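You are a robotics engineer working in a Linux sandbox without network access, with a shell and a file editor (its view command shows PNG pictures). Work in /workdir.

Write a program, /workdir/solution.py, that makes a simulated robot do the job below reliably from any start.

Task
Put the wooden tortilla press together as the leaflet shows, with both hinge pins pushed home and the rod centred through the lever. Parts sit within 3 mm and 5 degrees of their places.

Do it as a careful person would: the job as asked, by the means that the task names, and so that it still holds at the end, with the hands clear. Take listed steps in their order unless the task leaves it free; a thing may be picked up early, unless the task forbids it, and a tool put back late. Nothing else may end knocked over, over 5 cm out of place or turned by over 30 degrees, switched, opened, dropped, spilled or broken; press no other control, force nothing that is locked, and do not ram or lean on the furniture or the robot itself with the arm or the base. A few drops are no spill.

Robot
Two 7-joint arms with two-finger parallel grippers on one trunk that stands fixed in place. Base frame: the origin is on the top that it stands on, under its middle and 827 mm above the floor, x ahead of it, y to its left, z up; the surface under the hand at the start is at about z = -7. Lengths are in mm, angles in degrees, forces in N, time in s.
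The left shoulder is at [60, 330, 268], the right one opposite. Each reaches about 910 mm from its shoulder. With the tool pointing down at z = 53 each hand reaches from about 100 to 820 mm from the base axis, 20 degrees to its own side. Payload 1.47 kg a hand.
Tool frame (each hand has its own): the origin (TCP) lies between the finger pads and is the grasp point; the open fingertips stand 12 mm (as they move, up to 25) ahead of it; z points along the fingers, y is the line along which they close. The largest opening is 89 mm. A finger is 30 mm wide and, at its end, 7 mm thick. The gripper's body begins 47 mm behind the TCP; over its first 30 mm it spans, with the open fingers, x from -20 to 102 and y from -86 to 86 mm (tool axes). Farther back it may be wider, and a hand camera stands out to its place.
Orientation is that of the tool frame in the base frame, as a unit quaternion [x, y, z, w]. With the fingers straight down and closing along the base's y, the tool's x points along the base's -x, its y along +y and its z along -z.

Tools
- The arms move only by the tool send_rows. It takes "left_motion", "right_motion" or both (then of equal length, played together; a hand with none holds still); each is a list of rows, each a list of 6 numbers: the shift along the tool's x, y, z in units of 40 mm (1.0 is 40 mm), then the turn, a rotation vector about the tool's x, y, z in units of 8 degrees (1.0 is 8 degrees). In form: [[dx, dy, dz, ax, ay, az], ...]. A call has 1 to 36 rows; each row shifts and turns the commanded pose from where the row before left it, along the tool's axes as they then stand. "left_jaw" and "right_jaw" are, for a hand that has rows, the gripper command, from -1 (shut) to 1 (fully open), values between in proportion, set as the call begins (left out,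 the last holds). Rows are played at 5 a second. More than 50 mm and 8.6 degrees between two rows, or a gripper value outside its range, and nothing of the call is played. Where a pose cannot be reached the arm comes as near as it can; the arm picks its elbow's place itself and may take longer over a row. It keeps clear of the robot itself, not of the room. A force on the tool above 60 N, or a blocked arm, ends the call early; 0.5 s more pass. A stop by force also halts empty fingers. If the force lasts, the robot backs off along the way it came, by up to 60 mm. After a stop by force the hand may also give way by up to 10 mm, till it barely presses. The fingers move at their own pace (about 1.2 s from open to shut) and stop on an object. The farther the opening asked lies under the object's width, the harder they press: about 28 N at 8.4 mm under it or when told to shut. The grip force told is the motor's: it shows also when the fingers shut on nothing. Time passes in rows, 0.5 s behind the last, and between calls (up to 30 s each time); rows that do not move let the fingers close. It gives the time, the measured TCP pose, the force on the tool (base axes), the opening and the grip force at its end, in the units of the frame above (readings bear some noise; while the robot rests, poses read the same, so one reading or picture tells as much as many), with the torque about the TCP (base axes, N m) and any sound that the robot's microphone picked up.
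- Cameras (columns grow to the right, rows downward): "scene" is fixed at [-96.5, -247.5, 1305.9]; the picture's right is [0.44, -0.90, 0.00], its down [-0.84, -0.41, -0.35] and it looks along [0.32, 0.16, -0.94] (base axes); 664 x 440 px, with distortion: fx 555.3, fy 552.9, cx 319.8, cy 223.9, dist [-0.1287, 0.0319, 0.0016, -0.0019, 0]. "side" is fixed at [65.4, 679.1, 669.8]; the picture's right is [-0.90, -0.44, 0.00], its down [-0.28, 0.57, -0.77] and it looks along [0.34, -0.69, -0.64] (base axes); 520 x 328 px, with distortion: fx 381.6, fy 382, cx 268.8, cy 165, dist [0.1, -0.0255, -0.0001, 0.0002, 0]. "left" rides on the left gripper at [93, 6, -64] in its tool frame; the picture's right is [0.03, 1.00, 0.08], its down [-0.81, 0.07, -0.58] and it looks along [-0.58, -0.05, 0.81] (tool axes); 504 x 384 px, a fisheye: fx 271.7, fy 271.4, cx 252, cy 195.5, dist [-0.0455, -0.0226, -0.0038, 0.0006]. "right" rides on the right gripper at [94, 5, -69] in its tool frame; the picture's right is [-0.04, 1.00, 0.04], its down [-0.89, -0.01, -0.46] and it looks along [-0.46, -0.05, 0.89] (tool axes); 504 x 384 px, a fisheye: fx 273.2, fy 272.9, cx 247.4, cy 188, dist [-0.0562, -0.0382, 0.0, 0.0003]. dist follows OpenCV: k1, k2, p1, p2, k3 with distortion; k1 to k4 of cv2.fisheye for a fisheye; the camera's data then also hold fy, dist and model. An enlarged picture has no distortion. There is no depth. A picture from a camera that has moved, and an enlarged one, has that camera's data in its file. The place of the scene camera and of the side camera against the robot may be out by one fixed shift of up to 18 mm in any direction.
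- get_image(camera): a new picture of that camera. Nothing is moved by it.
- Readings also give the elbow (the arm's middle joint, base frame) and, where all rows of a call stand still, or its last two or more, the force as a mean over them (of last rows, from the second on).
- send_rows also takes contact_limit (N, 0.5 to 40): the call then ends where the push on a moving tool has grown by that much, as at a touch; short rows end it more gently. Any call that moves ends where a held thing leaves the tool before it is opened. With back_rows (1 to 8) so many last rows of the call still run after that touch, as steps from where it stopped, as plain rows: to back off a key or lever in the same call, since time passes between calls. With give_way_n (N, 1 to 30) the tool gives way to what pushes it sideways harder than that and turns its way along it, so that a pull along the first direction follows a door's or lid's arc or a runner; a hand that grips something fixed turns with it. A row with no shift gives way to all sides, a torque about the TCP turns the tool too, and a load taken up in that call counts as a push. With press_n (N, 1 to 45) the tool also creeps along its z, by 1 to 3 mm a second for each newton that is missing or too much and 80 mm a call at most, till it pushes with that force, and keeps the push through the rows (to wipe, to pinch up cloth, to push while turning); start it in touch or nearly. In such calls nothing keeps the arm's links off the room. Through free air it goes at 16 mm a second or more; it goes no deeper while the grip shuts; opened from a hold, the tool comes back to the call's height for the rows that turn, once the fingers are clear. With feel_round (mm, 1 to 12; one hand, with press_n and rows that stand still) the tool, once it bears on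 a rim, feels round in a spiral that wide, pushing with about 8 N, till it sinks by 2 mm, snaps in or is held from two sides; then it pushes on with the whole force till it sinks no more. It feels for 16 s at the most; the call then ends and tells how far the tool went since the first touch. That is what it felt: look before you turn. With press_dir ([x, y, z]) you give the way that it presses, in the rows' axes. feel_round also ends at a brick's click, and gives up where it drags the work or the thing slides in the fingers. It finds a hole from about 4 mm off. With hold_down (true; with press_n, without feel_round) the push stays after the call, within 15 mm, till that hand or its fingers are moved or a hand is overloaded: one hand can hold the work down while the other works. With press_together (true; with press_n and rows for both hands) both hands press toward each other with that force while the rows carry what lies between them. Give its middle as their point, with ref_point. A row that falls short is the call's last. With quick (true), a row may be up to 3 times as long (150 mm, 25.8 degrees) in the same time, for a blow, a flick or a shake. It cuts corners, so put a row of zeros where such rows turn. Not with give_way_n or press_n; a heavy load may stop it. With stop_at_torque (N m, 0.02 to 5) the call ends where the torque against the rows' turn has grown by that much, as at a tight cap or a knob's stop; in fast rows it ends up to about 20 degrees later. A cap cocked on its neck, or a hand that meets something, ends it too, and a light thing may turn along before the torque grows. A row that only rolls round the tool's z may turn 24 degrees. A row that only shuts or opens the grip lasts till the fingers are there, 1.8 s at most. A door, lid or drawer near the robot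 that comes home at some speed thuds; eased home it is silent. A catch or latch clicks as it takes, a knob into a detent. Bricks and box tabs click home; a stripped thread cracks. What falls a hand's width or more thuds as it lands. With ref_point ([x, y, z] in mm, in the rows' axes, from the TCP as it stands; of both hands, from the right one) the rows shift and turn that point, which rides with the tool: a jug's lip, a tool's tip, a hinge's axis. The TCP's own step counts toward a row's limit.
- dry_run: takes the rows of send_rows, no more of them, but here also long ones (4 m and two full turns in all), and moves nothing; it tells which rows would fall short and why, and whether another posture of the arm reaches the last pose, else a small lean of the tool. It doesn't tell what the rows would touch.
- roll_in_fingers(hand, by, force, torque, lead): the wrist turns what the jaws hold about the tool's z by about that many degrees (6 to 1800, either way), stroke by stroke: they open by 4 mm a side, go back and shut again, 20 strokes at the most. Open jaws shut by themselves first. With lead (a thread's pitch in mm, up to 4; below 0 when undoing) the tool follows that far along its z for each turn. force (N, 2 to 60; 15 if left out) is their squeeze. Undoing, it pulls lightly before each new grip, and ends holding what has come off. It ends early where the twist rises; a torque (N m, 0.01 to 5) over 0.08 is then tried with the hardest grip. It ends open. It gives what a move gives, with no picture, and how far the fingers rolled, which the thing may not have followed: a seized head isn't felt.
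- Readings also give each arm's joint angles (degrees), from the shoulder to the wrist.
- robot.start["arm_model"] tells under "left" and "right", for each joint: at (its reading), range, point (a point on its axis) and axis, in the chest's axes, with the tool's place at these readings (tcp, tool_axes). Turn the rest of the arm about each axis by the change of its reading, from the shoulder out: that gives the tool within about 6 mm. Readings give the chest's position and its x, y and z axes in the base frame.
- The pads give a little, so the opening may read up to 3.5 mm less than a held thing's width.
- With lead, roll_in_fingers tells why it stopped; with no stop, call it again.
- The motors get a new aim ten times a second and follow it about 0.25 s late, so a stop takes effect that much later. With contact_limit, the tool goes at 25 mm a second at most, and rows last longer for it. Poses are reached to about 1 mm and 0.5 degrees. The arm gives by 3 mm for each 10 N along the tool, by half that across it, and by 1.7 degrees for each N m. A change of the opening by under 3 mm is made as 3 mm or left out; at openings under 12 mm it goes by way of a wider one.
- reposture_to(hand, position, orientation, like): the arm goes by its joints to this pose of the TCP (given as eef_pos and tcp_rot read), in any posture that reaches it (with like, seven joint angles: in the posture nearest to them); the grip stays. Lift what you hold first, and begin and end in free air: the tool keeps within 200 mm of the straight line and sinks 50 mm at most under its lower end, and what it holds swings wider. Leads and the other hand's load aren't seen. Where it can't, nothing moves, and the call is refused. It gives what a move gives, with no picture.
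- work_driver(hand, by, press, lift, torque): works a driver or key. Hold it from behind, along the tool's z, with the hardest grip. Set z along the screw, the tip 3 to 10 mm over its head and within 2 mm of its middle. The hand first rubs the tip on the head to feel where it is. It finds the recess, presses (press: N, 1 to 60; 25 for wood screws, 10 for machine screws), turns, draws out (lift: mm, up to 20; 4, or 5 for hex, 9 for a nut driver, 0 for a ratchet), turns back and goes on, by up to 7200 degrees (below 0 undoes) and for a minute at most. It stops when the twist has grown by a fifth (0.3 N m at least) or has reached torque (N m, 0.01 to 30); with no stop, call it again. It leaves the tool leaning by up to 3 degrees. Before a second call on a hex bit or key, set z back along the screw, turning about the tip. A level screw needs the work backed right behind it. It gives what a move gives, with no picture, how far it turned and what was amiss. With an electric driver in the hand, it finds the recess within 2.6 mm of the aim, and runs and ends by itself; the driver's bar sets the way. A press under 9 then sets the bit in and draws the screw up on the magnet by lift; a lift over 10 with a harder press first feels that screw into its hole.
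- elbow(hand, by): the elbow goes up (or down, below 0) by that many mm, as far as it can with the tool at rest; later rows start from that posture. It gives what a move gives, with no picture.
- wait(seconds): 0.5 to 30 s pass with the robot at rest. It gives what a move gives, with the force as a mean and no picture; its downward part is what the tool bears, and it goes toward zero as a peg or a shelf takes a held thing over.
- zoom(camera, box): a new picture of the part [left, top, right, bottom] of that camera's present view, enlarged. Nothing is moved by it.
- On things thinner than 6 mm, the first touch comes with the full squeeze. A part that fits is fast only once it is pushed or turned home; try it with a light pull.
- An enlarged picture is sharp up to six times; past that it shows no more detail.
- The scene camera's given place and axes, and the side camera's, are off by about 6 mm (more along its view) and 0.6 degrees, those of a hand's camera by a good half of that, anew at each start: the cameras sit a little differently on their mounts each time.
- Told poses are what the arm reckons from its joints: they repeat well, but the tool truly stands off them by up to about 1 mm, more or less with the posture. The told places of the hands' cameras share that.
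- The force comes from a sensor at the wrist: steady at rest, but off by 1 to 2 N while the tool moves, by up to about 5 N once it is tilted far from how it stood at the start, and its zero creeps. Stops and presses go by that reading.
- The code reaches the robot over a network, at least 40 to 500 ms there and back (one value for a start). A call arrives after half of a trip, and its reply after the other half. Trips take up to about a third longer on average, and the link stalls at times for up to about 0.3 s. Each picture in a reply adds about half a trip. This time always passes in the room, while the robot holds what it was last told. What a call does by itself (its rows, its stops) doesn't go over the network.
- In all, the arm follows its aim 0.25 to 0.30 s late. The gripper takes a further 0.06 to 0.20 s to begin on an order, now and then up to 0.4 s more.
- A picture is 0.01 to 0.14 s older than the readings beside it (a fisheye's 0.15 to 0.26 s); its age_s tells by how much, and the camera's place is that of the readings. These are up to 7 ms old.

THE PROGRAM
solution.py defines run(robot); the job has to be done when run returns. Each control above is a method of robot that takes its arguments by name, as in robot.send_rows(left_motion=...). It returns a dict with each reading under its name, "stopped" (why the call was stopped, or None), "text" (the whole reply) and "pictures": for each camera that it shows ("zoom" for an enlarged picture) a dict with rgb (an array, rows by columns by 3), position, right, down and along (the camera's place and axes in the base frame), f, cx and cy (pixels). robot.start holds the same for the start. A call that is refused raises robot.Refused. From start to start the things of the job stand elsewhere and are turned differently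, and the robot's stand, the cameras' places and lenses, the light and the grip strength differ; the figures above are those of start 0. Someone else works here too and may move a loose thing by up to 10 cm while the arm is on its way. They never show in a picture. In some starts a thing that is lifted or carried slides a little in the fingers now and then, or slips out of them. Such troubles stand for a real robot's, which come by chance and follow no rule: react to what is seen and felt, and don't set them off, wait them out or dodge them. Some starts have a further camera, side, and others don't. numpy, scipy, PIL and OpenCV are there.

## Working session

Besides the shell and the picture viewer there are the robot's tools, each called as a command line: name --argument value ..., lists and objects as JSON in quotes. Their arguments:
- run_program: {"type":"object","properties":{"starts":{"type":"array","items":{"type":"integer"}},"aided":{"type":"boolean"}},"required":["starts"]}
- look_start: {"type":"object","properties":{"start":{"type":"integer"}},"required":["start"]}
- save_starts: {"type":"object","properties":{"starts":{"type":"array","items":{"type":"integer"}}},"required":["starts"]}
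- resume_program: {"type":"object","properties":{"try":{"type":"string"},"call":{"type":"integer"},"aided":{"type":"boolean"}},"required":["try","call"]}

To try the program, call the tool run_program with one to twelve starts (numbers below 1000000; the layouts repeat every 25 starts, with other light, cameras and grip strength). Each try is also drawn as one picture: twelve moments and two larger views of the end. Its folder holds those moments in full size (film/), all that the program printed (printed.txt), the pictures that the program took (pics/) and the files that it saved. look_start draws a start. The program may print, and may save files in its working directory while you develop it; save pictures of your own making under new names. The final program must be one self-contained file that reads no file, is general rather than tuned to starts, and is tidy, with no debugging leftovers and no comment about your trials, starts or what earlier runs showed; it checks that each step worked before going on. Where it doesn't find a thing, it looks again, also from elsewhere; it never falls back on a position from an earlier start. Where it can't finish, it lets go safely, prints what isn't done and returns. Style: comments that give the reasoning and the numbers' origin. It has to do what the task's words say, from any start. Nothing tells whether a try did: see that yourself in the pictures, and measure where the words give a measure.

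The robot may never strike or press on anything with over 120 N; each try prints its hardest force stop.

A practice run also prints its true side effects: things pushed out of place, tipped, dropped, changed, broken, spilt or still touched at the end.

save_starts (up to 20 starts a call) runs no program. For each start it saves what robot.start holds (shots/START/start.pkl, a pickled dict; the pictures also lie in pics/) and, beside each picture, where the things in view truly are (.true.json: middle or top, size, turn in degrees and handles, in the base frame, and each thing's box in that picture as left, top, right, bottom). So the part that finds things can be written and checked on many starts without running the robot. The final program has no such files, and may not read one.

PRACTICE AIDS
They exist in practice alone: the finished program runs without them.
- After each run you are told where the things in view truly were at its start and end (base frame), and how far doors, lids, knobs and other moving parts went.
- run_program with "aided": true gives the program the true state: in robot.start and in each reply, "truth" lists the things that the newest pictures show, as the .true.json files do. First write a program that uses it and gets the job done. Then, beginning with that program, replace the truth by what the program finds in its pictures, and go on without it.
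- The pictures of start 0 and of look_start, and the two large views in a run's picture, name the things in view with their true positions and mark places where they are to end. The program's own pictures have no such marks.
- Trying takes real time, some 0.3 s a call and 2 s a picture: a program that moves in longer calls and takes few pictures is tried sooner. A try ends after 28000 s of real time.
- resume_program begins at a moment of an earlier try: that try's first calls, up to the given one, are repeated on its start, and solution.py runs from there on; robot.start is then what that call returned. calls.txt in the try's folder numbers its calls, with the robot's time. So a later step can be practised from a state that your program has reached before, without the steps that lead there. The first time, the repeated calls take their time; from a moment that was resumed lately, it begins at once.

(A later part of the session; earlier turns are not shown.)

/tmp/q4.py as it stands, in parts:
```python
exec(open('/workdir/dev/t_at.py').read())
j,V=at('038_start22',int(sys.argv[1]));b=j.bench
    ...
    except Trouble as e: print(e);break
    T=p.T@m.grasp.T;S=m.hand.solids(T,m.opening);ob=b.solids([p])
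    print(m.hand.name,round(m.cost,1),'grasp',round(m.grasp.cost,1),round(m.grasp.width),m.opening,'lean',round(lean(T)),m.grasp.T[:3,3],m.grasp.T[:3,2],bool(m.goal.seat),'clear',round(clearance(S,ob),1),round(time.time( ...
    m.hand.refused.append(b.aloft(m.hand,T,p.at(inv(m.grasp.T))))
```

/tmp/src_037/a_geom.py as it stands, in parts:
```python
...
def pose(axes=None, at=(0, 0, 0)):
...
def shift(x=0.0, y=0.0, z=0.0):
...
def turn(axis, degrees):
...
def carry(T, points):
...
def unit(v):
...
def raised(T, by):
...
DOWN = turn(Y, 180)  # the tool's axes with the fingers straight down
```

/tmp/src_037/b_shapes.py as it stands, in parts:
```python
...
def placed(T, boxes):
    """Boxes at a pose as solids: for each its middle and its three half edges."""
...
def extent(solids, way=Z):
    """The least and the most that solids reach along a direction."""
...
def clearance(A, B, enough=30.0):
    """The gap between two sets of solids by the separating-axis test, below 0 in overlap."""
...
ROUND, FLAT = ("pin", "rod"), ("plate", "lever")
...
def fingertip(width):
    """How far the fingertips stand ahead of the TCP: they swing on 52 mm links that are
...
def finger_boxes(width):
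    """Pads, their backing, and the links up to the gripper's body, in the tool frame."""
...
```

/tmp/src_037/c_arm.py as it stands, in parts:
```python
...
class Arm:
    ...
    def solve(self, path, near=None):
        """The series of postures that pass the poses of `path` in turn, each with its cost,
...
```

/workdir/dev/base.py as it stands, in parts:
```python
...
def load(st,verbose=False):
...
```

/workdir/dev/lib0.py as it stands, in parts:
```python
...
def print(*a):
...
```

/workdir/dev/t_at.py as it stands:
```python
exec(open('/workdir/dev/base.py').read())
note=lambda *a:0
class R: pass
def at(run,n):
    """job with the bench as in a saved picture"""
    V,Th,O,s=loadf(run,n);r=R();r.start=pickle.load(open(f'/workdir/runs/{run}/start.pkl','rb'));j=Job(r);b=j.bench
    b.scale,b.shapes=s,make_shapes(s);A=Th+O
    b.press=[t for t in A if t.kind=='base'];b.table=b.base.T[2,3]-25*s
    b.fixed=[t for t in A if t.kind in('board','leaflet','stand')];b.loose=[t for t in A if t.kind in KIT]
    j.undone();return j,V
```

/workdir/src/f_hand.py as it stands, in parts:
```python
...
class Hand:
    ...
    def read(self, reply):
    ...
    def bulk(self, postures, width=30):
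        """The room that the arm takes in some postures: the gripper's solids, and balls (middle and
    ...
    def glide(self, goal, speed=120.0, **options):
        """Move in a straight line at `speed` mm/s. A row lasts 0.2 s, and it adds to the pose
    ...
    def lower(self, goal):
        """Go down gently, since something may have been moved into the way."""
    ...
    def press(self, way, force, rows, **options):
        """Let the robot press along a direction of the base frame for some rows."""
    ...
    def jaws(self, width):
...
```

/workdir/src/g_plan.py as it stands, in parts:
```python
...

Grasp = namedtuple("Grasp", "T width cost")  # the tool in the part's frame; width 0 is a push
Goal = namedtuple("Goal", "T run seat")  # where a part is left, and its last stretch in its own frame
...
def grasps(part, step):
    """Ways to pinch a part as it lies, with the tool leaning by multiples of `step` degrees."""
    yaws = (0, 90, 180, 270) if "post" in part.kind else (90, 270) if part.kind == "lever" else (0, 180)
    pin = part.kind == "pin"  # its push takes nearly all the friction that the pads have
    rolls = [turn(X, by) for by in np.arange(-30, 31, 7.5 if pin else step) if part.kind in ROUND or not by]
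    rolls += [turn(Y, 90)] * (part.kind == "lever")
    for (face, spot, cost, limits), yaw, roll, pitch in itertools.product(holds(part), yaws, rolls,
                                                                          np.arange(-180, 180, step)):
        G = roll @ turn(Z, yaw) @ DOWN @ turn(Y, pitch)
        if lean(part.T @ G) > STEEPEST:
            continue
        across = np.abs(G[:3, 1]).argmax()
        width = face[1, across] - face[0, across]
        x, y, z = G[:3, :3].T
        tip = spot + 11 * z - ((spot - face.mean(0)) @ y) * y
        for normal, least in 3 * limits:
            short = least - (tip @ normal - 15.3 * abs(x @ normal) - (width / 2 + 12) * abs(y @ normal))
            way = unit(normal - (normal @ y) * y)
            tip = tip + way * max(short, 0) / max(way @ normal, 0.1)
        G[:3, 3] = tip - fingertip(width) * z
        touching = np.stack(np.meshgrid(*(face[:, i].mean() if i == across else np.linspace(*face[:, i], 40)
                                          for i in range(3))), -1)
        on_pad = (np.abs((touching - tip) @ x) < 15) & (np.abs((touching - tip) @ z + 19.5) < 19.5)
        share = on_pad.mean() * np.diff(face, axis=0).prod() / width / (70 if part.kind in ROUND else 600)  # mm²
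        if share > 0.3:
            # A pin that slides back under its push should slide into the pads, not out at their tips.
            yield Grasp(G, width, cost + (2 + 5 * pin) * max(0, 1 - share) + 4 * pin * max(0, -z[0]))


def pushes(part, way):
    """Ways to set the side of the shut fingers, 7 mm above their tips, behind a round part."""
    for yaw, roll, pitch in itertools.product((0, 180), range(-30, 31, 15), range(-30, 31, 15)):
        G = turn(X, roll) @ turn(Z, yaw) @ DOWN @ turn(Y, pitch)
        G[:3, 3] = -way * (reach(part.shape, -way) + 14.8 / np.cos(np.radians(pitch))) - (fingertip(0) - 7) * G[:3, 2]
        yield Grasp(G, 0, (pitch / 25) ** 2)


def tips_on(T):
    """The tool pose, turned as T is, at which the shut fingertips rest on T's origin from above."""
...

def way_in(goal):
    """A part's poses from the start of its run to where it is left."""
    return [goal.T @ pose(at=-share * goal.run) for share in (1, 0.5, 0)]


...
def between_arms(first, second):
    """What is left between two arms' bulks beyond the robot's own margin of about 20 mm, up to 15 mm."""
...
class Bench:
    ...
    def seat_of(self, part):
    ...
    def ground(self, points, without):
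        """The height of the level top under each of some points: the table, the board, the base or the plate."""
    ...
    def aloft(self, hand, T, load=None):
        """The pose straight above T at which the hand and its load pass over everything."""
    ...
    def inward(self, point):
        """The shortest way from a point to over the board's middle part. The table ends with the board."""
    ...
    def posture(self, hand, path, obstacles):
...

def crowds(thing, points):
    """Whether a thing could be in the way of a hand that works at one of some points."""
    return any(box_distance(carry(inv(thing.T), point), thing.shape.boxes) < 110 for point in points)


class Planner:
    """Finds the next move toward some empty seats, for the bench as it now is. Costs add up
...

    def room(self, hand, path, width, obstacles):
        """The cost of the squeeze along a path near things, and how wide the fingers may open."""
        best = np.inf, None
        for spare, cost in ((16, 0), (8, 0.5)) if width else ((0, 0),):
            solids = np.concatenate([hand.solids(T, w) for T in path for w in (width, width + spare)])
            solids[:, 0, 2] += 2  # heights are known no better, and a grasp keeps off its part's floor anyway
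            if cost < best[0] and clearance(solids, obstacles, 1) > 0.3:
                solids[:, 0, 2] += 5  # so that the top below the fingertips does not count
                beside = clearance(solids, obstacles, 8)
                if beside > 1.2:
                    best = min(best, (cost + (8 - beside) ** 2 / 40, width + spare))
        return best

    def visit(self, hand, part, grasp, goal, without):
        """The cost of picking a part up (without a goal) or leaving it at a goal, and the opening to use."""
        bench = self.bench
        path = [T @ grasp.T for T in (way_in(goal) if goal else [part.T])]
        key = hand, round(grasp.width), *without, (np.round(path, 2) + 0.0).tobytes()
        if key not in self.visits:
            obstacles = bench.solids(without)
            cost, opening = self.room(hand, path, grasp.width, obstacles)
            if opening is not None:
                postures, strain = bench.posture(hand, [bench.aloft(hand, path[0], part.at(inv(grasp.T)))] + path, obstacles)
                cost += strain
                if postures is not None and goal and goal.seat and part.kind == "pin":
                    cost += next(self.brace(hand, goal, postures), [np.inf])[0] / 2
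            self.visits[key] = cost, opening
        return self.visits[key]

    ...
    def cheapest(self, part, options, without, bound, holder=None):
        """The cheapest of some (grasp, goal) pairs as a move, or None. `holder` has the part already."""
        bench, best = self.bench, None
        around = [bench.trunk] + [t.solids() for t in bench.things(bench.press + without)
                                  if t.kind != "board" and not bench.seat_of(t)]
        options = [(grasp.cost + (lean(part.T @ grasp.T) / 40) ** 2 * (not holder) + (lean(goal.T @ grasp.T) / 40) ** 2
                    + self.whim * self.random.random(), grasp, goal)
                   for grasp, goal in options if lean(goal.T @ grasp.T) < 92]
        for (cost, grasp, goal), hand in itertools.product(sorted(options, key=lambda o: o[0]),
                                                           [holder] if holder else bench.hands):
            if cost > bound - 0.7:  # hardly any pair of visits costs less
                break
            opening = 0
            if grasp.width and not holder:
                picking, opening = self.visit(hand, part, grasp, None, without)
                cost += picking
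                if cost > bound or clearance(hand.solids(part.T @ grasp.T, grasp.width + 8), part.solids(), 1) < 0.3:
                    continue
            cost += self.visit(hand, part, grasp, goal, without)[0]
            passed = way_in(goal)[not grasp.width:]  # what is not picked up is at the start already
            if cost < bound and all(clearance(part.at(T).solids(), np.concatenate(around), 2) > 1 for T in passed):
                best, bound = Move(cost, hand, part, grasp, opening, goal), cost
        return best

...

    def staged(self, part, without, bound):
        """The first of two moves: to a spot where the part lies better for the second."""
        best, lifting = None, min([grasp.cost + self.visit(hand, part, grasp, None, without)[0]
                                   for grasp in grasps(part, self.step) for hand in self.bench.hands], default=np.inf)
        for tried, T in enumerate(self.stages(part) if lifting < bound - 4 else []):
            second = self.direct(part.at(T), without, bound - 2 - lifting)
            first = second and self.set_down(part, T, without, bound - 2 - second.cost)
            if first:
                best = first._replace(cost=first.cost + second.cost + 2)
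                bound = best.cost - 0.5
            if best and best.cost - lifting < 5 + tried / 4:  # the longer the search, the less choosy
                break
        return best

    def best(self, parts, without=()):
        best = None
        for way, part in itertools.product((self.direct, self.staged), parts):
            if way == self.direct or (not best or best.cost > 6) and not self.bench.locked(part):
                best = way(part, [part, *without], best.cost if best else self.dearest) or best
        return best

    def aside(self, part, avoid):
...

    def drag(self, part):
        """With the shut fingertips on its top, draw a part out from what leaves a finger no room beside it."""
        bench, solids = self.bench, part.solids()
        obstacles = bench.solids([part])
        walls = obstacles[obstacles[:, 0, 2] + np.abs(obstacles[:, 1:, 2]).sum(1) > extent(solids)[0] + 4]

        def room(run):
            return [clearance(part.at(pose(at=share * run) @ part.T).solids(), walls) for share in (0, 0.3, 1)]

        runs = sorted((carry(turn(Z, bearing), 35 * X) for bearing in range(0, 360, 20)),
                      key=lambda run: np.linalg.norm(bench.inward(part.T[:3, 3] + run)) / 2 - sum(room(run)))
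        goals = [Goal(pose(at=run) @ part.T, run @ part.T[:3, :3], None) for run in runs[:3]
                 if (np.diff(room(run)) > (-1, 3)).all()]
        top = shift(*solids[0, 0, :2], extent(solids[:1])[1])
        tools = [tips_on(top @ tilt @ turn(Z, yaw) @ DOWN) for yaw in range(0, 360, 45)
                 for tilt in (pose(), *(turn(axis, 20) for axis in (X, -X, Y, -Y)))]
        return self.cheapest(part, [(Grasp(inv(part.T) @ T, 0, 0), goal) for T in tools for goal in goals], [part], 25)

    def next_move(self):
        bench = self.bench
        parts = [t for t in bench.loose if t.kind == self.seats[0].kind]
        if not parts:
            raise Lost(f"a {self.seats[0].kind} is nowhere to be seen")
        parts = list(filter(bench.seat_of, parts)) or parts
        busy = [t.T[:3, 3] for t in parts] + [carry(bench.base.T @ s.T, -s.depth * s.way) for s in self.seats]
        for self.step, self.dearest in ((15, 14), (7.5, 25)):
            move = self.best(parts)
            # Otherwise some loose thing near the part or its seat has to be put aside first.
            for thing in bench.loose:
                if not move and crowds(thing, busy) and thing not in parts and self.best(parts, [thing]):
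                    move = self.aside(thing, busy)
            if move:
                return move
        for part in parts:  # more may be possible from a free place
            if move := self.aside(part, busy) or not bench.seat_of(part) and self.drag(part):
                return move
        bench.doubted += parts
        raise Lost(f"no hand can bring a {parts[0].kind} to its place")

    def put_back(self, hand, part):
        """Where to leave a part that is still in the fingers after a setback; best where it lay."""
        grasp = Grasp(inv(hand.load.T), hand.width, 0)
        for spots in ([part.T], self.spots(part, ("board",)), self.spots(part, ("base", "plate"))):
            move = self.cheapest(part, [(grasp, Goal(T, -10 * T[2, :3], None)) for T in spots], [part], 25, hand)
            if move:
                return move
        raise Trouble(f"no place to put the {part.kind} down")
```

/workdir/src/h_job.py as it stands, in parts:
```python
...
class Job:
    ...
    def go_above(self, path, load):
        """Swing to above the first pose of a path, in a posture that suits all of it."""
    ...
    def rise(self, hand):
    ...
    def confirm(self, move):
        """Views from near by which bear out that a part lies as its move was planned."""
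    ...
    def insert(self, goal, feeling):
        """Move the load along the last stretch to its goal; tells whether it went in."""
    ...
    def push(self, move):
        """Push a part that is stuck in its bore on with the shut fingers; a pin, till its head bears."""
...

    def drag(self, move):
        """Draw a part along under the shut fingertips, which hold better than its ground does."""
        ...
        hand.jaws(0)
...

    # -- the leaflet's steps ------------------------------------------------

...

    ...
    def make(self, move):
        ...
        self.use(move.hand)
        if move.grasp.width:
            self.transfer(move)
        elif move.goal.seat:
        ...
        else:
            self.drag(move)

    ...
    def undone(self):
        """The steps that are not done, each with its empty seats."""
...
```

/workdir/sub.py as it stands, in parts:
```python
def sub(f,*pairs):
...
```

```bash
cd /workdir && cp -r src /tmp/src_039a && cat > /tmp/e1.py <<'EOF'
import sys
sys.path.insert(0,'/workdir')
from sub import *
sub('src/g_plan.py',
('''def way_in(goal):''','''def slides(part, run):
    """Ways to slide a part along its ground with the shut fingertips: on its top or, if it is
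    round and they would slip off, 5 mm behind its end and 2 mm above the ground."""
    solids = part.solids()
    if part.kind in ROUND:
        tools = [pose(at=-5 * unit(run)) @ part.T @ push.T for push in pushes(part, X * np.sign(run @ part.T[:3, 0]))]
        tools = [raised(T, extent(solids[-1:])[0] + 2.5 - extent(placed(T, finger_boxes(0)))[0]) for T in tools]
    else:
        top = shift(*solids[0, 0, :2], extent(solids[:1])[1])
        tools = [tips_on(top @ tilt @ turn(Z, yaw) @ DOWN) for yaw in range(0, 360, 45)
                 for tilt in (pose(), *(turn(axis, 20) for axis in (X, -X, Y, -Y)))]
    return [Grasp(inv(part.T) @ T, 0, 0) for T in tools]


def way_in(goal):'''),
('''def crowds(thing, points):''','''def walls(obstacles, height):
    """Those of some solids that stand above a height."""
    return obstacles[obstacles[:, 0, 2] + np.abs(obstacles[:, 1:, 2]).sum(1) > height]


def crowds(thing, points):'''),
('''            solids[:, 0, 2] += 2  # heights are known no better, and a grasp keeps off its part's floor anyway
            if cost < best[0] and clearance(solids, obstacles, 1) > 0.3:
                solids[:, 0, 2] += 5  # so that the top below the fingertips does not count
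                beside = clearance(solids, obstacles, 8)
                if beside > 1.2:
                    best = min(best, (cost + (8 - beside) ** 2 / 40, width + spare))
        return best
''','''            # The top below the fingertips does not count: a grasp keeps off its part's floor anyway.
            if cost < best[0] and (beside := clearance(solids, walls(obstacles, extent(solids)[0] + 1.7), 8)) > 1.2:
                best = min(best, (cost + (8 - beside) ** 2 / 40, width + spare))
        return best
'''),
('''    def staged(self, part, without, bound):
        """The first of two moves: to a spot where the part lies better for the second."""
        best, lifting = None, min([grasp.cost + self.visit(hand, part, grasp, None, without)[0]
                                   for grasp in grasps(part, self.step) for hand in self.bench.hands], default=np.inf)
''','''    def lifting(self, part, without):
        """The least that it costs to pick a part up."""
        return min([grasp.cost + self.visit(hand, part, grasp, None, without)[0]
                    for grasp in grasps(part, self.step) for hand in self.bench.hands], default=np.inf)

    def staged(self, part, without, bound):
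        """The first of two moves: to a spot where the part lies better for the second."""
        best, lifting = None, self.lifting(part, without)
'''),
('''        for way, part in itertools.product((self.direct, self.staged), parts):''',
 '''        for way, part in itertools.product((self.direct, self.staged, self.slid), parts):'''),
('''            if move := self.aside(part, busy) or not bench.seat_of(part) and self.drag(part):''',
 '''            if move := self.aside(part, busy) or self.slid(part, [part], 50):'''),
)
s=open('src/g_plan.py').read()
a=s.index('    def drag(self, part):');b=s.index('    def next_move(self):')
s=s[:a]+s[b:]
a=s.index('    def best(self, parts, without=()):')
s=s[:a]+'''    def slid(self, part, without, bound):
        """A move that slides a part out from where it is hard to pick up, and not toward the table's edge."""
        bench, middle = self.bench, part.T[:3, 3]
        if bound < 12 or bench.seat_of(part):
            return None
        around = walls(bench.solids(without), extent(part.solids())[0] + 4)

        def room(run):
            return [clearance(part.at(pose(at=step) @ part.T).solids(), around) for step in np.linspace(0 * run, run, 4)]

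        def outside(run):
            return max(60, np.linalg.norm(bench.inward(middle + run)))

        runs = np.outer((-120, -80, -40, 40, 80, 120), unit(part.T[:3, 0] * (1, 1, 0))) if part.kind in ROUND \\
            else [carry(turn(Z, bearing), 35 * X) for bearing in range(0, 360, 20)]
        runs = [run for run in runs if min(room(run)) > min(4, room(run)[0]) - 1 and outside(run) < outside(0) + 10]
        for run in sorted(runs, key=lambda run: outside(run) / 2 - sum(room(run)))[:4]:
            goal = Goal(pose(at=run) @ part.T, run @ part.T[:3, :3], None)
            rest = 10 + self.lifting(part.at(goal.T), without)  # 10, as it is less sure than a pinch
            if rest < min(bound, self.lifting(part, without) + 6):
                if move := self.cheapest(part, [(slide, goal) for slide in slides(part, run)], without, bound - rest):
                    return move._replace(cost=move.cost + rest)
        return None

'''+s[a:]
open('src/g_plan.py','w').write(s)
s=open('src/h_job.py').read()
a=s.index('    def drag(self, move):');b=s.index("    # -- the leaflet's steps")
s=s[:a]+'''    def slide(self, move):
        """Push a round part along its ground; draw another under the fingertips, which hold better than that does."""
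        hand, run = self.hand, move.goal.T[:3, :3] @ move.goal.run
        self.confirm(move)
        start = move.part.T @ move.grasp.T
        hand.jaws(0)
        self.go_above([start, pose(at=run) @ start], move.part.at(inv(move.grasp.T)))
        hand.refused.append(hand.aim)  # if the part stays where it is, another way is tried
        hand.lower(raised(start, 8))
        self.lost = True  # it may turn or roll on the way
        if move.part.kind in ROUND:
            hand.lower(start)
        else:
            hand.glide(raised(start, -3), 6, contact_limit=2)
            hand.glide(raised(hand.aim, -1.5))  # the arm's give makes 5 N of that
        hand.glide(pose(at=run) @ hand.aim, 12, contact_limit=4 if move.part.kind in ROUND else 10)
        self.rise(hand)

'''+s[b:]
s=s.replace('self.drag(move)','self.slide(move)')
open('src/h_job.py','w').write(s)
EOF
python /tmp/e1.py && cat dev/base.py | head -30 && time python /tmp/q4.py 43
```

```text
import pickle,sys,json,glob,time,os
os.environ['OMP_NUM_THREADS']='1';os.environ['OPENBLAS_NUM_THREADS']='1'
sys.path.insert(0,'/workdir');from mont import mont
for f in sorted(glob.glob('/workdir/src/[a-y]_*.py')): exec(compile(open(f).read(),f,'exec'))
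np.set_printoptions(suppress=True,linewidth=170,precision=2)
I4=np.eye(4)
def readT(r,h): return pose(Rotation.from_quat(r[h+'_tcp_rot']).as_matrix(),r[h+'_eef_pos'])
KIND={'press base':'base','short hinge post':'short post','tall lever post':'tall post','hinge pin':'pin','pressing plate':'plate','press lever':'lever','lever rod':'rod','tortilla press board':'board','tortilla press leaflet':'leaflet'}
def load(st,verbose=False):
    D=pickle.load(open(f'/workdir/runs/010_start{st}/data.pkl','rb'));d=D['data'];out=[]
    for h in HANDS:
        E=[e for e in d if e['h']==h]
        Ms=[inv(readT(e['read'],h))@camera_pose(e['pic']) for e in E]
        M0=Ms[0]@nudge(np.mean([offset(Ms[0],M) for M in Ms],0))
        F=[View(e['pic'],M0) for e in E if e['tag']=='finger']
        T,sc,*_=fit(open_finger_outline(88.7),I4,F,freedom(I4,M0,[2.5,2.5,5],[.3,.3,.3]),tolerance=.25)
        T,sc,*_=fit(open_finger_outline(88.7),T,F,freedom(I4,M0,[.5,.5,1],[1,1,1]),tolerance=.2,search=False)
        M=inv(T)@M0
        if verbose: print(st,h,offset(M0,M),round(sc,2))
        P=carry(T,list(itertools.product((-8,0,8),(-44.3,44.3),(-15,-5,5))));cast=np.median(np.vstack([v.sample(v.pixels(P))[v.shows(P)] for v in F]),0)*(0,1,1)
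        for e in E:
            tool=camera_pose(e['pic'])@inv(M0);v=View(e['pic'],tool@M,[gripper_in_sight(tool,88.7)],cast);v.tag=e['tag'];v.h=h;out.append(v)
    truth=json.load(open(f'/workdir/shots/{st}/pics/000_scene.true.json'))['things']
    return out,truth
def overlay(v,things,others=(),k=1):
    im=cv2.resize((255*(v.rgb/255.)**0.75).astype('u1'),None,fx=k,fy=k,interpolation=cv2.INTER_CUBIC)
    for t in things:
        L=carry(t.T,t.shape.outline(carry(inv(t.T),v.T[:3,3]))[:,:3]);L=L[v.shows(L,[o for o in others if o is not t])]
        for u in np.round((v.pixels(L)+.5)*k-.5).astype(int): im[u[1],u[0]]=(0,255,0)
    return im
[ 175.86 -332.47   -1.14]
left 20.4 grasp 0 0 0 lean 37 [42.75  7.5  28.58] [ 0.5  -0.43 -0.75] False clear 1.7 10 s
no hand can bring a pin to its place
real	0m39.041s
user	0m38.781s
sys	0m0.071s
```

```bash
cd /workdir && cat > /tmp/q5.py <<'EOF'
exec(open('/workdir/dev/t_at.py').read())
j,V=at('038_start22',int(sys.argv[1]));b=j.bench
for t in list(b.loose):
    if b.seat_of(t): b.loose.remove(t);b.press.append(t)
for h in j.hands: h.q=h.parked.copy()
seats=list(j.undone().values())[0];p=[t for t in b.loose if t.kind=='pin'][0];print(p.T[:3,3],p.T[:3,0],b.table)
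for t in b.loose: print(t.kind,t.T[:3,3])
P=Planner(b,seats);P.step=7.5
for L in (-120,-80,-40,0,40,80,120):
    run=L*unit(p.T[:3,0]*(1,1,0));goal=Goal(pose(at=run)@p.T,run@p.T[:3,:3],None)
    print(L,goal.T[:3,3],'lift',round(P.lifting(p.at(goal.T),[p]),1),'out',np.linalg.norm(b.inward(goal.T[:3,3])).round())
    if abs(L)==80:
        for g in slides(p,run):
            path=[T@g.T for T in way_in(goal)]
            r=[(round(P.room(h,path,0,b.solids([p]))[0],1),round(P.visit(h,p,g,goal,[p])[0],1)) for h in j.hands]
            if r[0][0]<99 or r[1][0]<99: print('   ',path[0][:3,2],path[0][:3,0],r)
EOF
python /tmp/q5.py 43
```

```text
[ 175.86 -332.47   -1.14] [-0.06 -0.99 -0.12] -7.691744664217332
pin [ 175.86 -332.47   -1.14]
lever [ 370.29 -195.34   13.12]
rod [ 238.46 -280.31   16.6 ]
tall post [223.3  -42.9   36.73]
tall post [ 232.91 -196.23   46.35]
-120 [ 182.69 -212.66   -1.14] lift 7.8 out 0.0
-80 [ 180.41 -252.6    -1.14] lift 3.8 out 0.0
    [-0.46  0.38 -0.8 ] [0.18 0.92 0.33] [(np.float64(0.3), np.float64(inf)), (np.float64(0.3), np.float64(inf))]
    [-0.4   0.61 -0.69] [0.3  0.79 0.53] [(np.float64(0.1), np.float64(inf)), (np.float64(0.1), np.float64(inf))]
    [-0.23  0.38 -0.9 ] [0.12 0.93 0.36] [(np.float64(0.5), np.float64(inf)), (np.float64(0.5), np.float64(inf))]
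    [-0.46  0.38 -0.8 ] [-0.18 -0.92 -0.33] [(np.float64(0.3), np.float64(inf)), (np.float64(0.3), np.float64(inf))]
    [-0.49  0.13 -0.86] [-0.06 -0.99 -0.12] [(np.float64(0.6), np.float64(inf)), (np.float64(0.6), np.float64(inf))]
    [-0.49 -0.13 -0.86] [ 0.07 -0.99  0.11] [(np.float64(0.6), np.float64(inf)), (np.float64(0.6), np.float64(inf))]
    [-0.23  0.38 -0.9 ] [-0.12 -0.93 -0.36] [(np.float64(0.8), np.float64(inf)), (np.float64(0.8), np.float64(inf))]
    [-0.25  0.13 -0.96] [-0.06 -0.99 -0.12] [(np.float64(0.5), np.float64(inf)), (np.float64(0.5), np.float64(inf))]
    [-0.26 -0.13 -0.96] [ 0.01 -0.99  0.14] [(np.float64(0.5), np.float64(inf)), (np.float64(0.5), np.float64(inf))]
-40 [ 178.14 -292.53   -1.14] lift 4.3 out 11.0
0 [ 175.86 -332.47   -1.14] lift inf out 51.0
40 [ 173.58 -372.4    -1.14] lift 13.5 out 91.0
80 [ 171.31 -412.34   -1.14] lift 9.4 out 131.0
    [-0.46  0.38 -0.8 ] [0.18 0.92 0.33] [(np.float64(0.5), np.float64(inf)), (np.float64(0.5), np.float64(inf))]
    [-0.23  0.38 -0.9 ] [0.12 0.93 0.36] [(np.float64(0.7), np.float64(inf)), (np.float64(0.7), np.float64(inf))]
    [-0.46  0.38 -0.8 ] [-0.18 -0.92 -0.33] [(np.float64(0.5), np.float64(inf)), (np.float64(0.5), np.float64(inf))]
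    [-0.49  0.13 -0.86] [-0.06 -0.99 -0.12] [(np.float64(0.5), np.float64(inf)), (np.float64(0.5), np.float64(inf))]
    [-0.23  0.38 -0.9 ] [-0.12 -0.93 -0.36] [(np.float64(0.9), np.float64(inf)), (np.float64(0.9), np.float64(inf))]
    [-0.25  0.13 -0.96] [-0.06 -0.99 -0.12] [(np.float64(0.3), np.float64(inf)), (np.float64(0.3), np.float64(inf))]
    [-0.26 -0.13 -0.96] [ 0.01 -0.99  0.14] [(np.float64(0.5), np.float64(inf)), (np.float64(0.5), np.float64(inf))]
120 [ 169.03 -452.27   -1.14] lift 6.2 out 171.0
```

```bash
cd /workdir && cat > /tmp/q6.py <<'EOF'
exec(open('/workdir/dev/t_at.py').read())
j,V=at('038_start22',int(sys.argv[1]));b=j.bench
for t in list(b.loose):
    if b.seat_of(t): b.loose.remove(t);b.press.append(t)
for h in j.hands: h.q=h.parked.copy()
seats=list(j.undone().values())[0];p=[t for t in b.loose if t.kind=='pin'][0];print(p.T[:3,3],p.T[:3,0],b.table)
ob=b.solids([p]);board=[t for t in b.fixed if t.kind=='board'][0]
print('to board',clearance(p.solids(),board.solids()))
out=[]
for g in grasps(p,7.5):
    T=p.T@g.T
    for h in j.hands:
        c=[]
        for spare in (8,3):
            S=np.concatenate([h.solids(T,w) for w in (g.width,g.width+spare)])
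            c+=[round(clearance(S,board.solids(),8),1),round(clearance(S,b.trunk,8),1)]
        if min(c[2:])>-1:
            post,cost=b.posture(h,[b.aloft(h,T,p.at(inv(g.T))),T],ob)
            if cost<50: out.append((round(min(c[2:]),1),h.name,round(g.width),round(g.cost,1),round(cost,1),np.array(c),T[:3,2],g.T[:3,3]))
for o in sorted(out,key=lambda o:-o[0])[:30]: print(*o)
EOF
python /tmp/q6.py 43
```

```text
[ 175.86 -332.47   -1.14] [-0.06 -0.99 -0.12] -7.691744664217332
to board 15.234678145592397
3.3 left 17 1.8 8.3 [3.3 5.  3.3 5. ] [-0.05 -0.8  -0.6 ] [-29.79   0.    18.96]
2.8 left 17 1.6 5.8 [2.8 5.7 2.8 8. ] [-0.05 -0.87 -0.49] [-30.6    0.    17.14]
1.8 left 17 3.7 8.2 [1.8 1.5 1.8 4. ] [ 0.   -0.88 -0.48] [-30.9   -2.58  19.58]
1.3 left 17 3.5 4.2 [2.3 1.3 2.6 1.3] [-0.11 -0.8  -0.59] [-30.09   2.81  21.38]
1.2 right 8 8.9 1.9 [1.6 1.  2.  1.2] [-0.03  0.86 -0.51] [17.3   3.24 24.64]
0.9 left 17 3.5 4.3 [0.9 4.3 0.9 4.3] [-0.11 -0.8  -0.59] [-30.09   2.81  21.38]
0.8 right 17 3.7 2.0 [0.8 1.5 0.8 4. ] [ 0.   -0.88 -0.48] [-30.9   -2.58  19.58]
0.4 left 17 1.8 8.0 [3.3 0.4 3.3 0.4] [-0.05 -0.8  -0.6 ] [-29.79   0.    18.96]
0.1 left 17 2.6 10.2 [-0.1 -2.3  0.5  0.1] [-0.26 -0.   -0.97] [-34.76   5.83  21.74]
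0.1 left 17 2.6 9.4 [-0.1 -2.3  0.5  0.1] [-0.26 -0.   -0.97] [-34.76   5.83  21.74]
-0.1 left 17 4.5 7.5 [ 1.1 -2.5  1.7 -0.1] [-0.25 -0.39 -0.89] [-24.9    6.92  25.83]
-0.1 left 17 4.5 7.3 [ 1.1 -2.5  1.7 -0.1] [-0.25 -0.39 -0.89] [-24.9    6.92  25.83]
-0.2 left 17 3.7 2.7 [-0.2  7.6 -0.2  7.6] [-0.1  -0.87 -0.48] [-30.9    2.58  19.58]
-0.2 right 17 3.7 3.7 [-0.2  7.6 -0.2  7.6] [-0.1  -0.87 -0.48] [-30.9    2.58  19.58]
-0.4 left 17 5.1 5.5 [ 1.4 -2.7  2.  -0.4] [-0.23 -0.5  -0.83] [-26.58   6.94  25.9 ]
-0.4 left 17 3.3 6.7 [ 2.6 -0.3  2.9 -0.4] [-0.12 -0.71 -0.69] [-29.03   2.99  22.74]
-0.4 left 17 5.1 5.4 [ 1.4 -2.7  2.  -0.4] [-0.23 -0.5  -0.83] [-26.58   6.94  25.9 ]
-0.4 left 17 3.3 6.7 [ 2.6 -0.3  2.9 -0.4] [-0.12 -0.71 -0.69] [-29.03   2.99  22.74]
```

```bash
cd /workdir && cat > /tmp/e2.py <<'EOF'
import sys
sys.path.insert(0,'/workdir')
from sub import *
s=open('src/g_plan.py').read()
a=s.index('def slides(part, run):');b=s.index('def way_in(goal):')
s=s[:a]+'''def slides(part):
    """Ways to set the fingertips on a part's top: shut, or astride it if it is round and would roll away."""
    if part.kind in ROUND:
        head = part.shape.boxes[0]
        radius = head[1, 1]  # the pads' edges touch it 40 degrees to either side
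        for yaw, roll, pitch in itertools.product((0, 180), range(-21, 22, 7), (-20, 0, 20)):
            G = pose(at=head.mean(0)) @ turn(X, roll) @ shift(z=0.77 * radius) @ turn(Z, yaw) @ DOWN @ turn(Y, pitch)
            yield Grasp(G @ shift(13 * np.sign(pitch), 0, -fingertip(1.3 * radius)), 1.3 * radius, abs(pitch) / 20, False)
    else:
        body = part.solids()[:1]
        top = shift(*body[0, 0, :2], extent(body)[1])
        for yaw, tilt in itertools.product(range(0, 360, 45), [pose()] + [turn(axis, 20) for axis in (X, -X, Y, -Y)]):
            yield Grasp(inv(part.T) @ tips_on(top @ tilt @ turn(Z, yaw) @ DOWN), 0, 0, False)


'''+s[b:]
open('src/g_plan.py','w').write(s)
sub('src/g_plan.py',
('''Grasp = namedtuple("Grasp", "T width cost")  # the tool in the part's frame; width 0 is a push''',
 '''Grasp = namedtuple("Grasp", "T width cost pinch")  # the tool in the part's frame; what is not pinched is pushed'''),
('''4 * pin * max(0, -z[0]))''','''4 * pin * max(0, -z[0]), True)'''),
('''Grasp(G, 0, (pitch / 25) ** 2)''','''Grasp(G, 0, (pitch / 25) ** 2, False)'''),
('''Grasp(inv(hand.load.T), hand.width, 0)''','''Grasp(inv(hand.load.T), hand.width, 0, True)'''),
('''    def room(self, hand, path, width, obstacles):''','''    def room(self, hand, path, grasp, obstacles):'''),
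('''        best = np.inf, None
        for spare, cost in ((16, 0), (8, 0.5)) if width else ((0, 0),):''','''        best, width = (np.inf, None), grasp.width
        for spare, cost in ((16, 0), (8, 0.5)) if grasp.pinch else ((0, 0),):'''),
('''self.room(hand, path, grasp.width, obstacles)''','''self.room(hand, path, grasp, obstacles)'''),
('''            if grasp.width and not holder:''','''            if grasp.pinch and not holder:'''),
('''way_in(goal)[not grasp.width:]''','''way_in(goal)[not grasp.pinch:]'''),
('''        runs = np.outer((-120, -80, -40, 40, 80, 120), unit(part.T[:3, 0] * (1, 1, 0))) if part.kind in ROUND \\
            else [carry(turn(Z, bearing), 35 * X) for bearing in range(0, 360, 20)]
''','''        along = unit(max(part.T[:3, :2].T * (1, 1, 0), key=np.linalg.norm))
        runs = [carry(turn(Z, bearing), length * along) for bearing in range(0, 360, 30) for length in (35, 70)]
'''),
('''for slide in slides(part, run)]''','''for slide in slides(part)]'''),
)
sub('src/h_job.py',
('''        """Push a round part along its ground; draw another under the fingertips, which hold better than that does."""''',
 '''        """Draw a part along under the fingertips, which hold better than its ground does."""'''),
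('''        hand.jaws(0)
        self.go_above([start, pose(at=run) @ start], move''','''        hand.jaws(move.grasp.width)
        self.go_above([start, pose(at=run) @ start], move'''),
('''        if move.part.kind in ROUND:
            hand.lower(start)
        else:
            hand.glide(raised(start, -3), 6, contact_limit=2)
            hand.glide(raised(hand.aim, -1.5))  # the arm's give makes 5 N of that
        hand.glide(pose(at=run) @ hand.aim, 12, contact_limit=4 if move.part.kind in ROUND else 10)
''','''        hand.glide(raised(start, -3), 6, contact_limit=2)
        hand.glide(raised(hand.aim, -1.5))  # the arm's give makes 5 N of that
        hand.glide(pose(at=run) @ hand.aim, 12, contact_limit=10)
'''),
('''        if move.grasp.width:
            self.transfer''','''        if move.grasp.pinch:
            self.transfer'''),
)
EOF
python /tmp/e2.py && grep -n "Grasp(" src/*.py dev/*.py | cut -c1-160; sed -i "s/bool(m.goal.seat),/bool(m.goal.seat),m.goal.T[:3,3],/; s/S=m.hand.solids(T,m.opening)/S=m.hand.solids(T,m.opening or m.grasp.width)/" /tmp/q4.py; time python /tmp/q4.py 43; cat dev/x_drag.py
```

```text
src/g_plan.py:132:            yield Grasp(G, width, cost + (2 + 5 * pin) * max(0, 1 - share) + 4 * pin * max(0, -z[0]), True)
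src/g_plan.py:140:        yield Grasp(G, 0, (pitch / 25) ** 2, False)
src/g_plan.py:156:            yield Grasp(G @ shift(13 * np.sign(pitch), 0, -fingertip(1.3 * radius)), 1.3 * radius, abs(pitch) / 20, False)
src/g_plan.py:161:            yield Grasp(inv(part.T) @ tips_on(top @ tilt @ turn(Z, yaw) @ DOWN), 0, 0, False)
src/g_plan.py:646:        grasp = Grasp(inv(hand.load.T), hand.width, 0, True)
[ 175.86 -332.47   -1.14]
no hand can bring a pin to its place

_workd = Job.work
def _work3(j):
    if int(os.getcwd().split('start')[-1]) not in (34, 29): return _workd(j)
    b = j.bench; j.survey()
    for part in [t for t in b.loose if t.kind in ('pin', 'lever') or 'post' in t.kind and abs(t.T[2, 2]) < .5]:
        try:
            m = Planner(b, []).drag(part)
            if not m: note('DRAG none', part.kind, part.T[:3, 3]); continue
            j.make(m); j.swing(j.hand, j.hand.parked)
            x = min([x for x in _truth(j.robot) if _KIND[x['name']] == part.kind], key=lambda x: np.linalg.norm(m.goal.T[:3, 3] - x['centre']))
            note('DRAG', part.kind, part.T[:3, 3], '->', m.goal.T[:3, 3], x['centre'], x['yaw'], x['tilt']); part.T = m.goal.T
        except Trouble as e: note('DRAG TROUBLE', repr(e)); j.rise(j.hand)
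Job.work = _work3
real	0m29.111s
user	0m28.848s
sys	0m0.052s
```

```bash
cd /workdir && cat > /tmp/q5.py <<'EOF'
exec(open('/workdir/dev/t_at.py').read())
j,V=at('038_start22',int(sys.argv[1]));b=j.bench
for t in list(b.loose):
    if b.seat_of(t): b.loose.remove(t);b.press.append(t)
for h in j.hands: h.q=h.parked.copy()
seats=list(j.undone().values())[0];p=[t for t in b.loose if t.kind=='pin'][0];print(p.T[:3,3],p.T[:3,0],b.table)
P=Planner(b,seats);P.step=7.5
around = walls(b.solids([p]), extent(p.solids())[0] + 4)
along = unit(max(p.T[:3, :2].T * (1, 1, 0), key=np.linalg.norm))
for run in [carry(turn(Z, bearing), length * along) for bearing in range(0, 360, 30) for length in (35, 70)]:
    room=np.array([clearance(p.at(pose(at=step) @ p.T).solids(), around) for step in np.linspace(0 * run, run, 4)])
    if room.min()<3: continue
    goal=Goal(pose(at=run)@p.T,run@p.T[:3,:3],None)
    print(run,room,'lift',round(P.lifting(p.at(goal.T),[p]),1),'out',np.linalg.norm(b.inward(goal.T[:3,3])).round())
    if run[1]>30 and abs(run[0])<8:
        for g in slides(p):
            path=[T@g.T for T in way_in(goal)]
            r=np.array([(round(P.room(h,path,g,b.solids([p]))[0],1),round(P.visit(h,p,g,goal,[p])[0],1)) for h in j.hands])
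            if r[0][0]<99 or r[1][0]<99: print('   ',path[0][:3,2],path[0][:3,0],r.ravel())
EOF
python /tmp/q5.py 43
```

```text
[ 175.86 -332.47   -1.14] [-0.06 -0.99 -0.12] -7.691744664217332
[ 1.99 34.94  0.  ] [15.23 16.16 17.08 18.01] lift 4.8 out 16.0
    [-0.31  0.46 -0.83] [0.17 0.89 0.43] [ 0. inf  0. inf]
    [-0.24  0.13 -0.96] [0.06 0.99 0.12] [0.9 inf 0.8 inf]
    [-0.2   0.46 -0.87] [0.13 0.89 0.44] [0.5 inf 0.5 inf]
    [-0.31  0.46 -0.83] [-0.17 -0.89 -0.43] [ 0. inf  0. inf]
    [-0.35  0.13 -0.93] [-0.06 -0.99 -0.12] [ 0. inf  0. inf]
    [-0.2   0.46 -0.87] [-0.13 -0.89 -0.44] [0.5 inf 0.5 inf]
    [-0.24  0.13 -0.96] [-0.06 -0.99 -0.12] [0.3 inf 0.3 inf]
    [-0.24 -0.22 -0.95] [ 0.03 -0.97  0.22] [0.6 inf 0.6 inf]
[ 3.98 69.89  0.  ] [15.23 17.08 18.93 20.78] lift 4.1 out 0.0
    [-0.31  0.46 -0.83] [0.17 0.89 0.43] [ 0. inf  0. inf]
    [-0.2   0.46 -0.87] [0.13 0.89 0.44] [0.5 inf 0.5 inf]
    [-0.31  0.46 -0.83] [-0.17 -0.89 -0.43] [ 0. inf  0. inf]
    [-0.35  0.13 -0.93] [-0.06 -0.99 -0.12] [ 0. inf  0. inf]
    [-0.2   0.46 -0.87] [-0.13 -0.89 -0.44] [0.5 inf 0.5 inf]
    [-0.24  0.13 -0.96] [-0.06 -0.99 -0.12] [0.3 inf 0.3 inf]
[-15.75  31.26   0.  ] [15.23 21.82 16.57 11.32] lift inf out 22.0
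[-19.2  -29.27   0.  ] [15.23 20.25 14.27  7.87] lift inf out 83.0
[ -1.99 -34.94   0.  ] [15.23 14.31 13.39 12.46] lift 13.5 out 86.0
[ -3.98 -69.89   0.  ] [15.23 13.39 11.54 10.12] lift 11.6 out 121.0
```

```bash
cd /workdir && cat >> /tmp/q5.py <<'EOF'
run=-35*along;goal=Goal(pose(at=run)@p.T,run@p.T[:3,:3],None)
for g in slides(p):
    path=[T@g.T for T in way_in(goal)]
    for h in j.hands:
        if P.room(h,path,g,b.solids([p]))[0]<99:
            full=[b.aloft(h,path[0],p.at(inv(g.T)))]+path
            sol=list(h.arm.solve(full,h.q))
            print(h.name,path[0][:3,2],path[0][:3,0],len(sol),[(round(float(c),1),[round(float(between_arms(h.bulk(q[None]),b.parked[h]))) for q in Q]) for Q,c in sol[:3]])
EOF
python /tmp/q5.py 43 | tail -16; cat src/c_arm.py
```

```text
    [-0.31  0.46 -0.83] [-0.17 -0.89 -0.43] [ 0. inf  0. inf]
    [-0.35  0.13 -0.93] [-0.06 -0.99 -0.12] [ 0. inf  0. inf]
    [-0.2   0.46 -0.87] [-0.13 -0.89 -0.44] [0.5 inf 0.5 inf]
    [-0.24  0.13 -0.96] [-0.06 -0.99 -0.12] [0.3 inf 0.3 inf]
    [-0.24 -0.22 -0.95] [ 0.03 -0.97  0.22] [0.6 inf 0.6 inf]
[ 3.98 69.89  0.  ] [15.23 17.08 18.93 20.78] lift 4.1 out 0.0
    [-0.31  0.46 -0.83] [0.17 0.89 0.43] [ 0. inf  0. inf]
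    [-0.2   0.46 -0.87] [0.13 0.89 0.44] [0.5 inf 0.5 inf]
    [-0.31  0.46 -0.83] [-0.17 -0.89 -0.43] [ 0. inf  0. inf]
    [-0.35  0.13 -0.93] [-0.06 -0.99 -0.12] [ 0. inf  0. inf]
    [-0.2   0.46 -0.87] [-0.13 -0.89 -0.44] [0.5 inf 0.5 inf]
    [-0.24  0.13 -0.96] [-0.06 -0.99 -0.12] [0.3 inf 0.3 inf]
[-15.75  31.26   0.  ] [15.23 21.82 16.57 11.32] lift inf out 22.0
[-19.2  -29.27   0.  ] [15.23 20.25 14.27  7.87] lift inf out 83.0
[ -1.99 -34.94   0.  ] [15.23 14.31 13.39 12.46] lift 13.5 out 86.0
[ -3.98 -69.89   0.  ] [15.23 13.39 11.54 10.12] lift 11.6 out 121.0


# ---------------------------------------------------------------------------
# Arm kinematics
# ---------------------------------------------------------------------------

class Arm:
    """Kinematics from robot.start["arm_model"]. Left to itself the elbow wanders low and
    into joint limits, so each posture is chosen here and handed to reposture_to."""

    SWIVELS = np.arange(-75.0, 76.0, 15.0)  # tried values of joint 3, the spare freedom

    def __init__(self, model, chest):
        self.at = np.array(model["at"])
        self.low, self.high = np.array(model["range"]).T
        self.points = carry(chest, model["point"])
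        self.axes = unit(np.array(model["axis"])) @ chest[:3, :3].T
        self.tool = chest @ pose(np.array(model["tool_axes"]).T, model["tcp"])
        self.cross = np.array([np.cross(np.eye(3), a) for a in self.axes])

    def forward(self, q):
        """Tool poses, joint places and joint axes for a batch of postures."""
        phi = np.radians(np.atleast_2d(q) - self.at)[:, :, None, None]
        spins = np.eye(3) + np.sin(phi) * self.cross + (1 - np.cos(phi)) * (self.cross @ self.cross)
        R, t = np.tile(np.eye(3), (len(phi), 1, 1)), np.zeros((len(phi), 3))
        points, axes = [], []
        for j in range(7):
            points.append(R @ self.points[j] + t)
            axes.append(R @ self.axes[j])
            R = R @ spins[:, j]
            t = points[j] - R @ self.points[j]
        T = np.tile(np.eye(4), (len(phi), 1, 1))
        T[:, :3, :3], T[:, :3, 3] = R, t
        return T @ self.tool, np.stack(points, 1), np.stack(axes, 1)

    def tool_at(self, q):
        return self.forward(q)[0][0]

    def toward(self, q, goal, rounds):
        """Newton steps from a batch of postures to a tool pose, with joint 3 held."""
        free = [0, 1, 3, 4, 5, 6]
        q = q.copy()
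        for _ in range(rounds):
            T, points, axes = self.forward(q)
            twist = Rotation.from_matrix(goal[:3, :3] @ T[:, :3, :3].transpose(0, 2, 1)).as_rotvec()
            error = np.c_[(goal[:3, 3] - T[:, :3, 3]) / 300, twist]  # 300 mm weigh as a radian
            if np.abs(error).max() < 1e-4:
                break
            J = np.concatenate([np.cross(axes, T[:, None, :3, 3] - points) / 300, axes], 2)[:, free]
            step = np.linalg.solve(J @ J.transpose(0, 2, 1) + 1e-3 * np.eye(6), J @ error[..., None])[..., 0]
            q[:, free] += np.degrees(step / np.maximum(1, np.abs(step).max(1, keepdims=True) / 0.5))
        return q, np.abs(error).max(1) < 3e-3

    def allows(self, q):
        """Whether postures keep off the joints' ends. Joint 4 under 30 degrees is an almost
        stretched arm, where rows go astray; from 166 on the arm is folded onto itself."""
        return (np.minimum(q - self.low, self.high - q).min(-1) > 7) & (q[..., 3] > 30) & (q[..., 3] < 160)

    def solve(self, path, near=None):
        """The series of postures that pass the poses of `path` in turn, each with its cost,
        the best first. `near` favours little joint travel."""
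        reach = path[0][:2, 3] - self.points[0, :2]
        bearing = np.degrees(np.arctan2(reach[1], reach[0])) * self.axes[0, 2]
        q = np.array([[bearing - 0.8 * s, -15, s, 110, 0, 70, roll]
                      for s in self.SWIVELS for roll in (-90, 90)])
        cost = np.zeros(len(q))
        postures = []
        for goal in path:
            q, reached = self.toward(q, goal, 8 if postures else 25)
            q = q if postures else (q + 180) % 360 - 180
            postures.append(q)
            margin = np.minimum(q - self.low, self.high - q)
            joints = self.forward(q)[1]
            elbow = joints[:, 3] - self.points[0]
            inward = np.maximum(0, -elbow[:, 1] * np.sign(self.points[0, 1]) - 120)
            here = (np.maximum(0, 1 - margin / 45) ** 2).sum(1) * 3 + (q[:, 2] / 70) ** 2 \
                + (inward / 150) ** 2 + np.maximum(0, (55 - q[:, 3]) / 20) ** 2
            # The elbow stays above the shoulder, and the wrist in front of the robot's mast.
            good = reached & self.allows(q) & (joints[:, 3, 2] > 270) & (joints[:, 5, 0] > 30)
            cost = np.maximum(cost, np.where(good, here, np.inf))
            alive = np.isfinite(cost)
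            if not alive.any():
                return []
            q, cost, postures = q[alive], cost[alive], [p[alive] for p in postures]
        if near is not None:
            cost = cost + np.abs(postures[0] - near).max(1) / 200
        return [(np.array(postures)[:, i], cost[i]) for i in cost.argsort()]
```

```bash
cd /workdir && sed -i 's/^run=-35\*along/run=np.array([2,35.,0])/; s/^for run in \[carry(turn(Z, bearing), length \* along) for bearing in range(0, 360, 30)/for run in [carry(turn(Z, bearing), length * along) for bearing in range(0, 0, 30)/' /tmp/q5.py && python /tmp/q5.py 43 | tail -16
```

```text
left [-0.31  0.46 -0.83] [0.17 0.89 0.43] 0 []
right [-0.31  0.46 -0.83] [0.17 0.89 0.43] 0 []
left [-0.24  0.13 -0.96] [0.06 0.99 0.12] 14 [(4.1, [-6, -13, -9, 0]), (4.1, [-6, -13, -9, 0]), (4.1, [-10, -13, -9, 0])]
right [-0.24  0.13 -0.96] [0.06 0.99 0.12] 0 []
left [-0.2   0.46 -0.87] [0.13 0.89 0.44] 0 []
right [-0.2   0.46 -0.87] [0.13 0.89 0.44] 0 []
left [-0.31  0.46 -0.83] [-0.17 -0.89 -0.43] 0 []
right [-0.31  0.46 -0.83] [-0.17 -0.89 -0.43] 0 []
left [-0.35  0.13 -0.93] [-0.06 -0.99 -0.12] 0 []
right [-0.35  0.13 -0.93] [-0.06 -0.99 -0.12] 0 []
left [-0.2   0.46 -0.87] [-0.13 -0.89 -0.44] 0 []
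right [-0.2   0.46 -0.87] [-0.13 -0.89 -0.44] 0 []
left [-0.24  0.13 -0.96] [-0.06 -0.99 -0.12] 22 [(2.6, [-2, -13, -9, 0]), (2.6, [-2, -13, -9, 0]), (2.7, [-2, -13, -9, 0])]
right [-0.24  0.13 -0.96] [-0.06 -0.99 -0.12] 0 []
left [-0.24 -0.22 -0.95] [ 0.03 -0.97  0.22] 22 [(1.5, [0, -11, -4, 5]), (1.5, [0, -11, -4, 5]), (1.5, [0, -11, -4, 5])]
right [-0.24 -0.22 -0.95] [ 0.03 -0.97  0.22] 0 []
```

```bash
cd /workdir && sed -i 's/itertools.product((0, 180), range(-21, 22, 7), (-20, 0, 20))/itertools.product((0, 180), range(-20, 21, 4), range(-40, 41, 10))/' src/g_plan.py && python /tmp/q5.py 43 | grep -v ' 0 \[\]' | cut -c1-120; time python /tmp/q4.py 43
```

```text
[ 175.86 -332.47   -1.14] [-0.06 -0.99 -0.12] -7.691744664217332
left [-0.2   0.13 -0.97] [0.06 0.99 0.12] 14 [(3.8, [-15, -16, -11, -3]), (3.8, [-15, -16, -11, -3]), (3.8, [-19, -16, -
left [-0.34 -0.05 -0.94] [ 0.   -1.    0.05] 22 [(1.7, [6, -4, 0, 6]), (1.7, [6, -4, 0, 6]), (1.8, [6, -4, 0, 6])]
left [-0.27  0.13 -0.95] [-0.06 -0.99 -0.12] 20 [(3.1, [0, -10, -6, 2]), (3.1, [0, -10, -6, 2]), (3.1, [0, -10, -6, 2])]
left [-0.27 -0.05 -0.96] [-0.01 -1.    0.05] 22 [(1.7, [1, -10, -6, 1]), (1.7, [1, -10, -6, 1]), (1.7, [1, -10, -6, 1])]
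left [-0.2   0.13 -0.97] [-0.06 -0.99 -0.12] 22 [(2.4, [-5, -16, -11, -3]), (2.4, [-5, -16, -11, -3]), (2.4, [-10, -16, 
left [-0.21 -0.05 -0.98] [-0.02 -1.    0.05] 22 [(1.7, [-5, -16, -12, -4]), (1.7, [-5, -16, -12, -4]), (1.7, [-5, -16, -
left [-0.21 -0.22 -0.95] [ 0.02 -0.97  0.22] 22 [(1.5, [-3, -13, -7, 3]), (1.5, [-3, -13, -7, 3]), (1.5, [-3, -13, -7, 3
[ 175.86 -332.47   -1.14]
left 19.9 grasp 0.5 11 0 lean 20 [-14.51  11.48  31.53] [ 0.17 -0.34 -0.93] False [ 179.84 -262.58   -1.14] clear 6.6 8 s
no hand can bring a pin to its place
real	0m38.811s
user	0m38.494s
sys	0m0.048s
```

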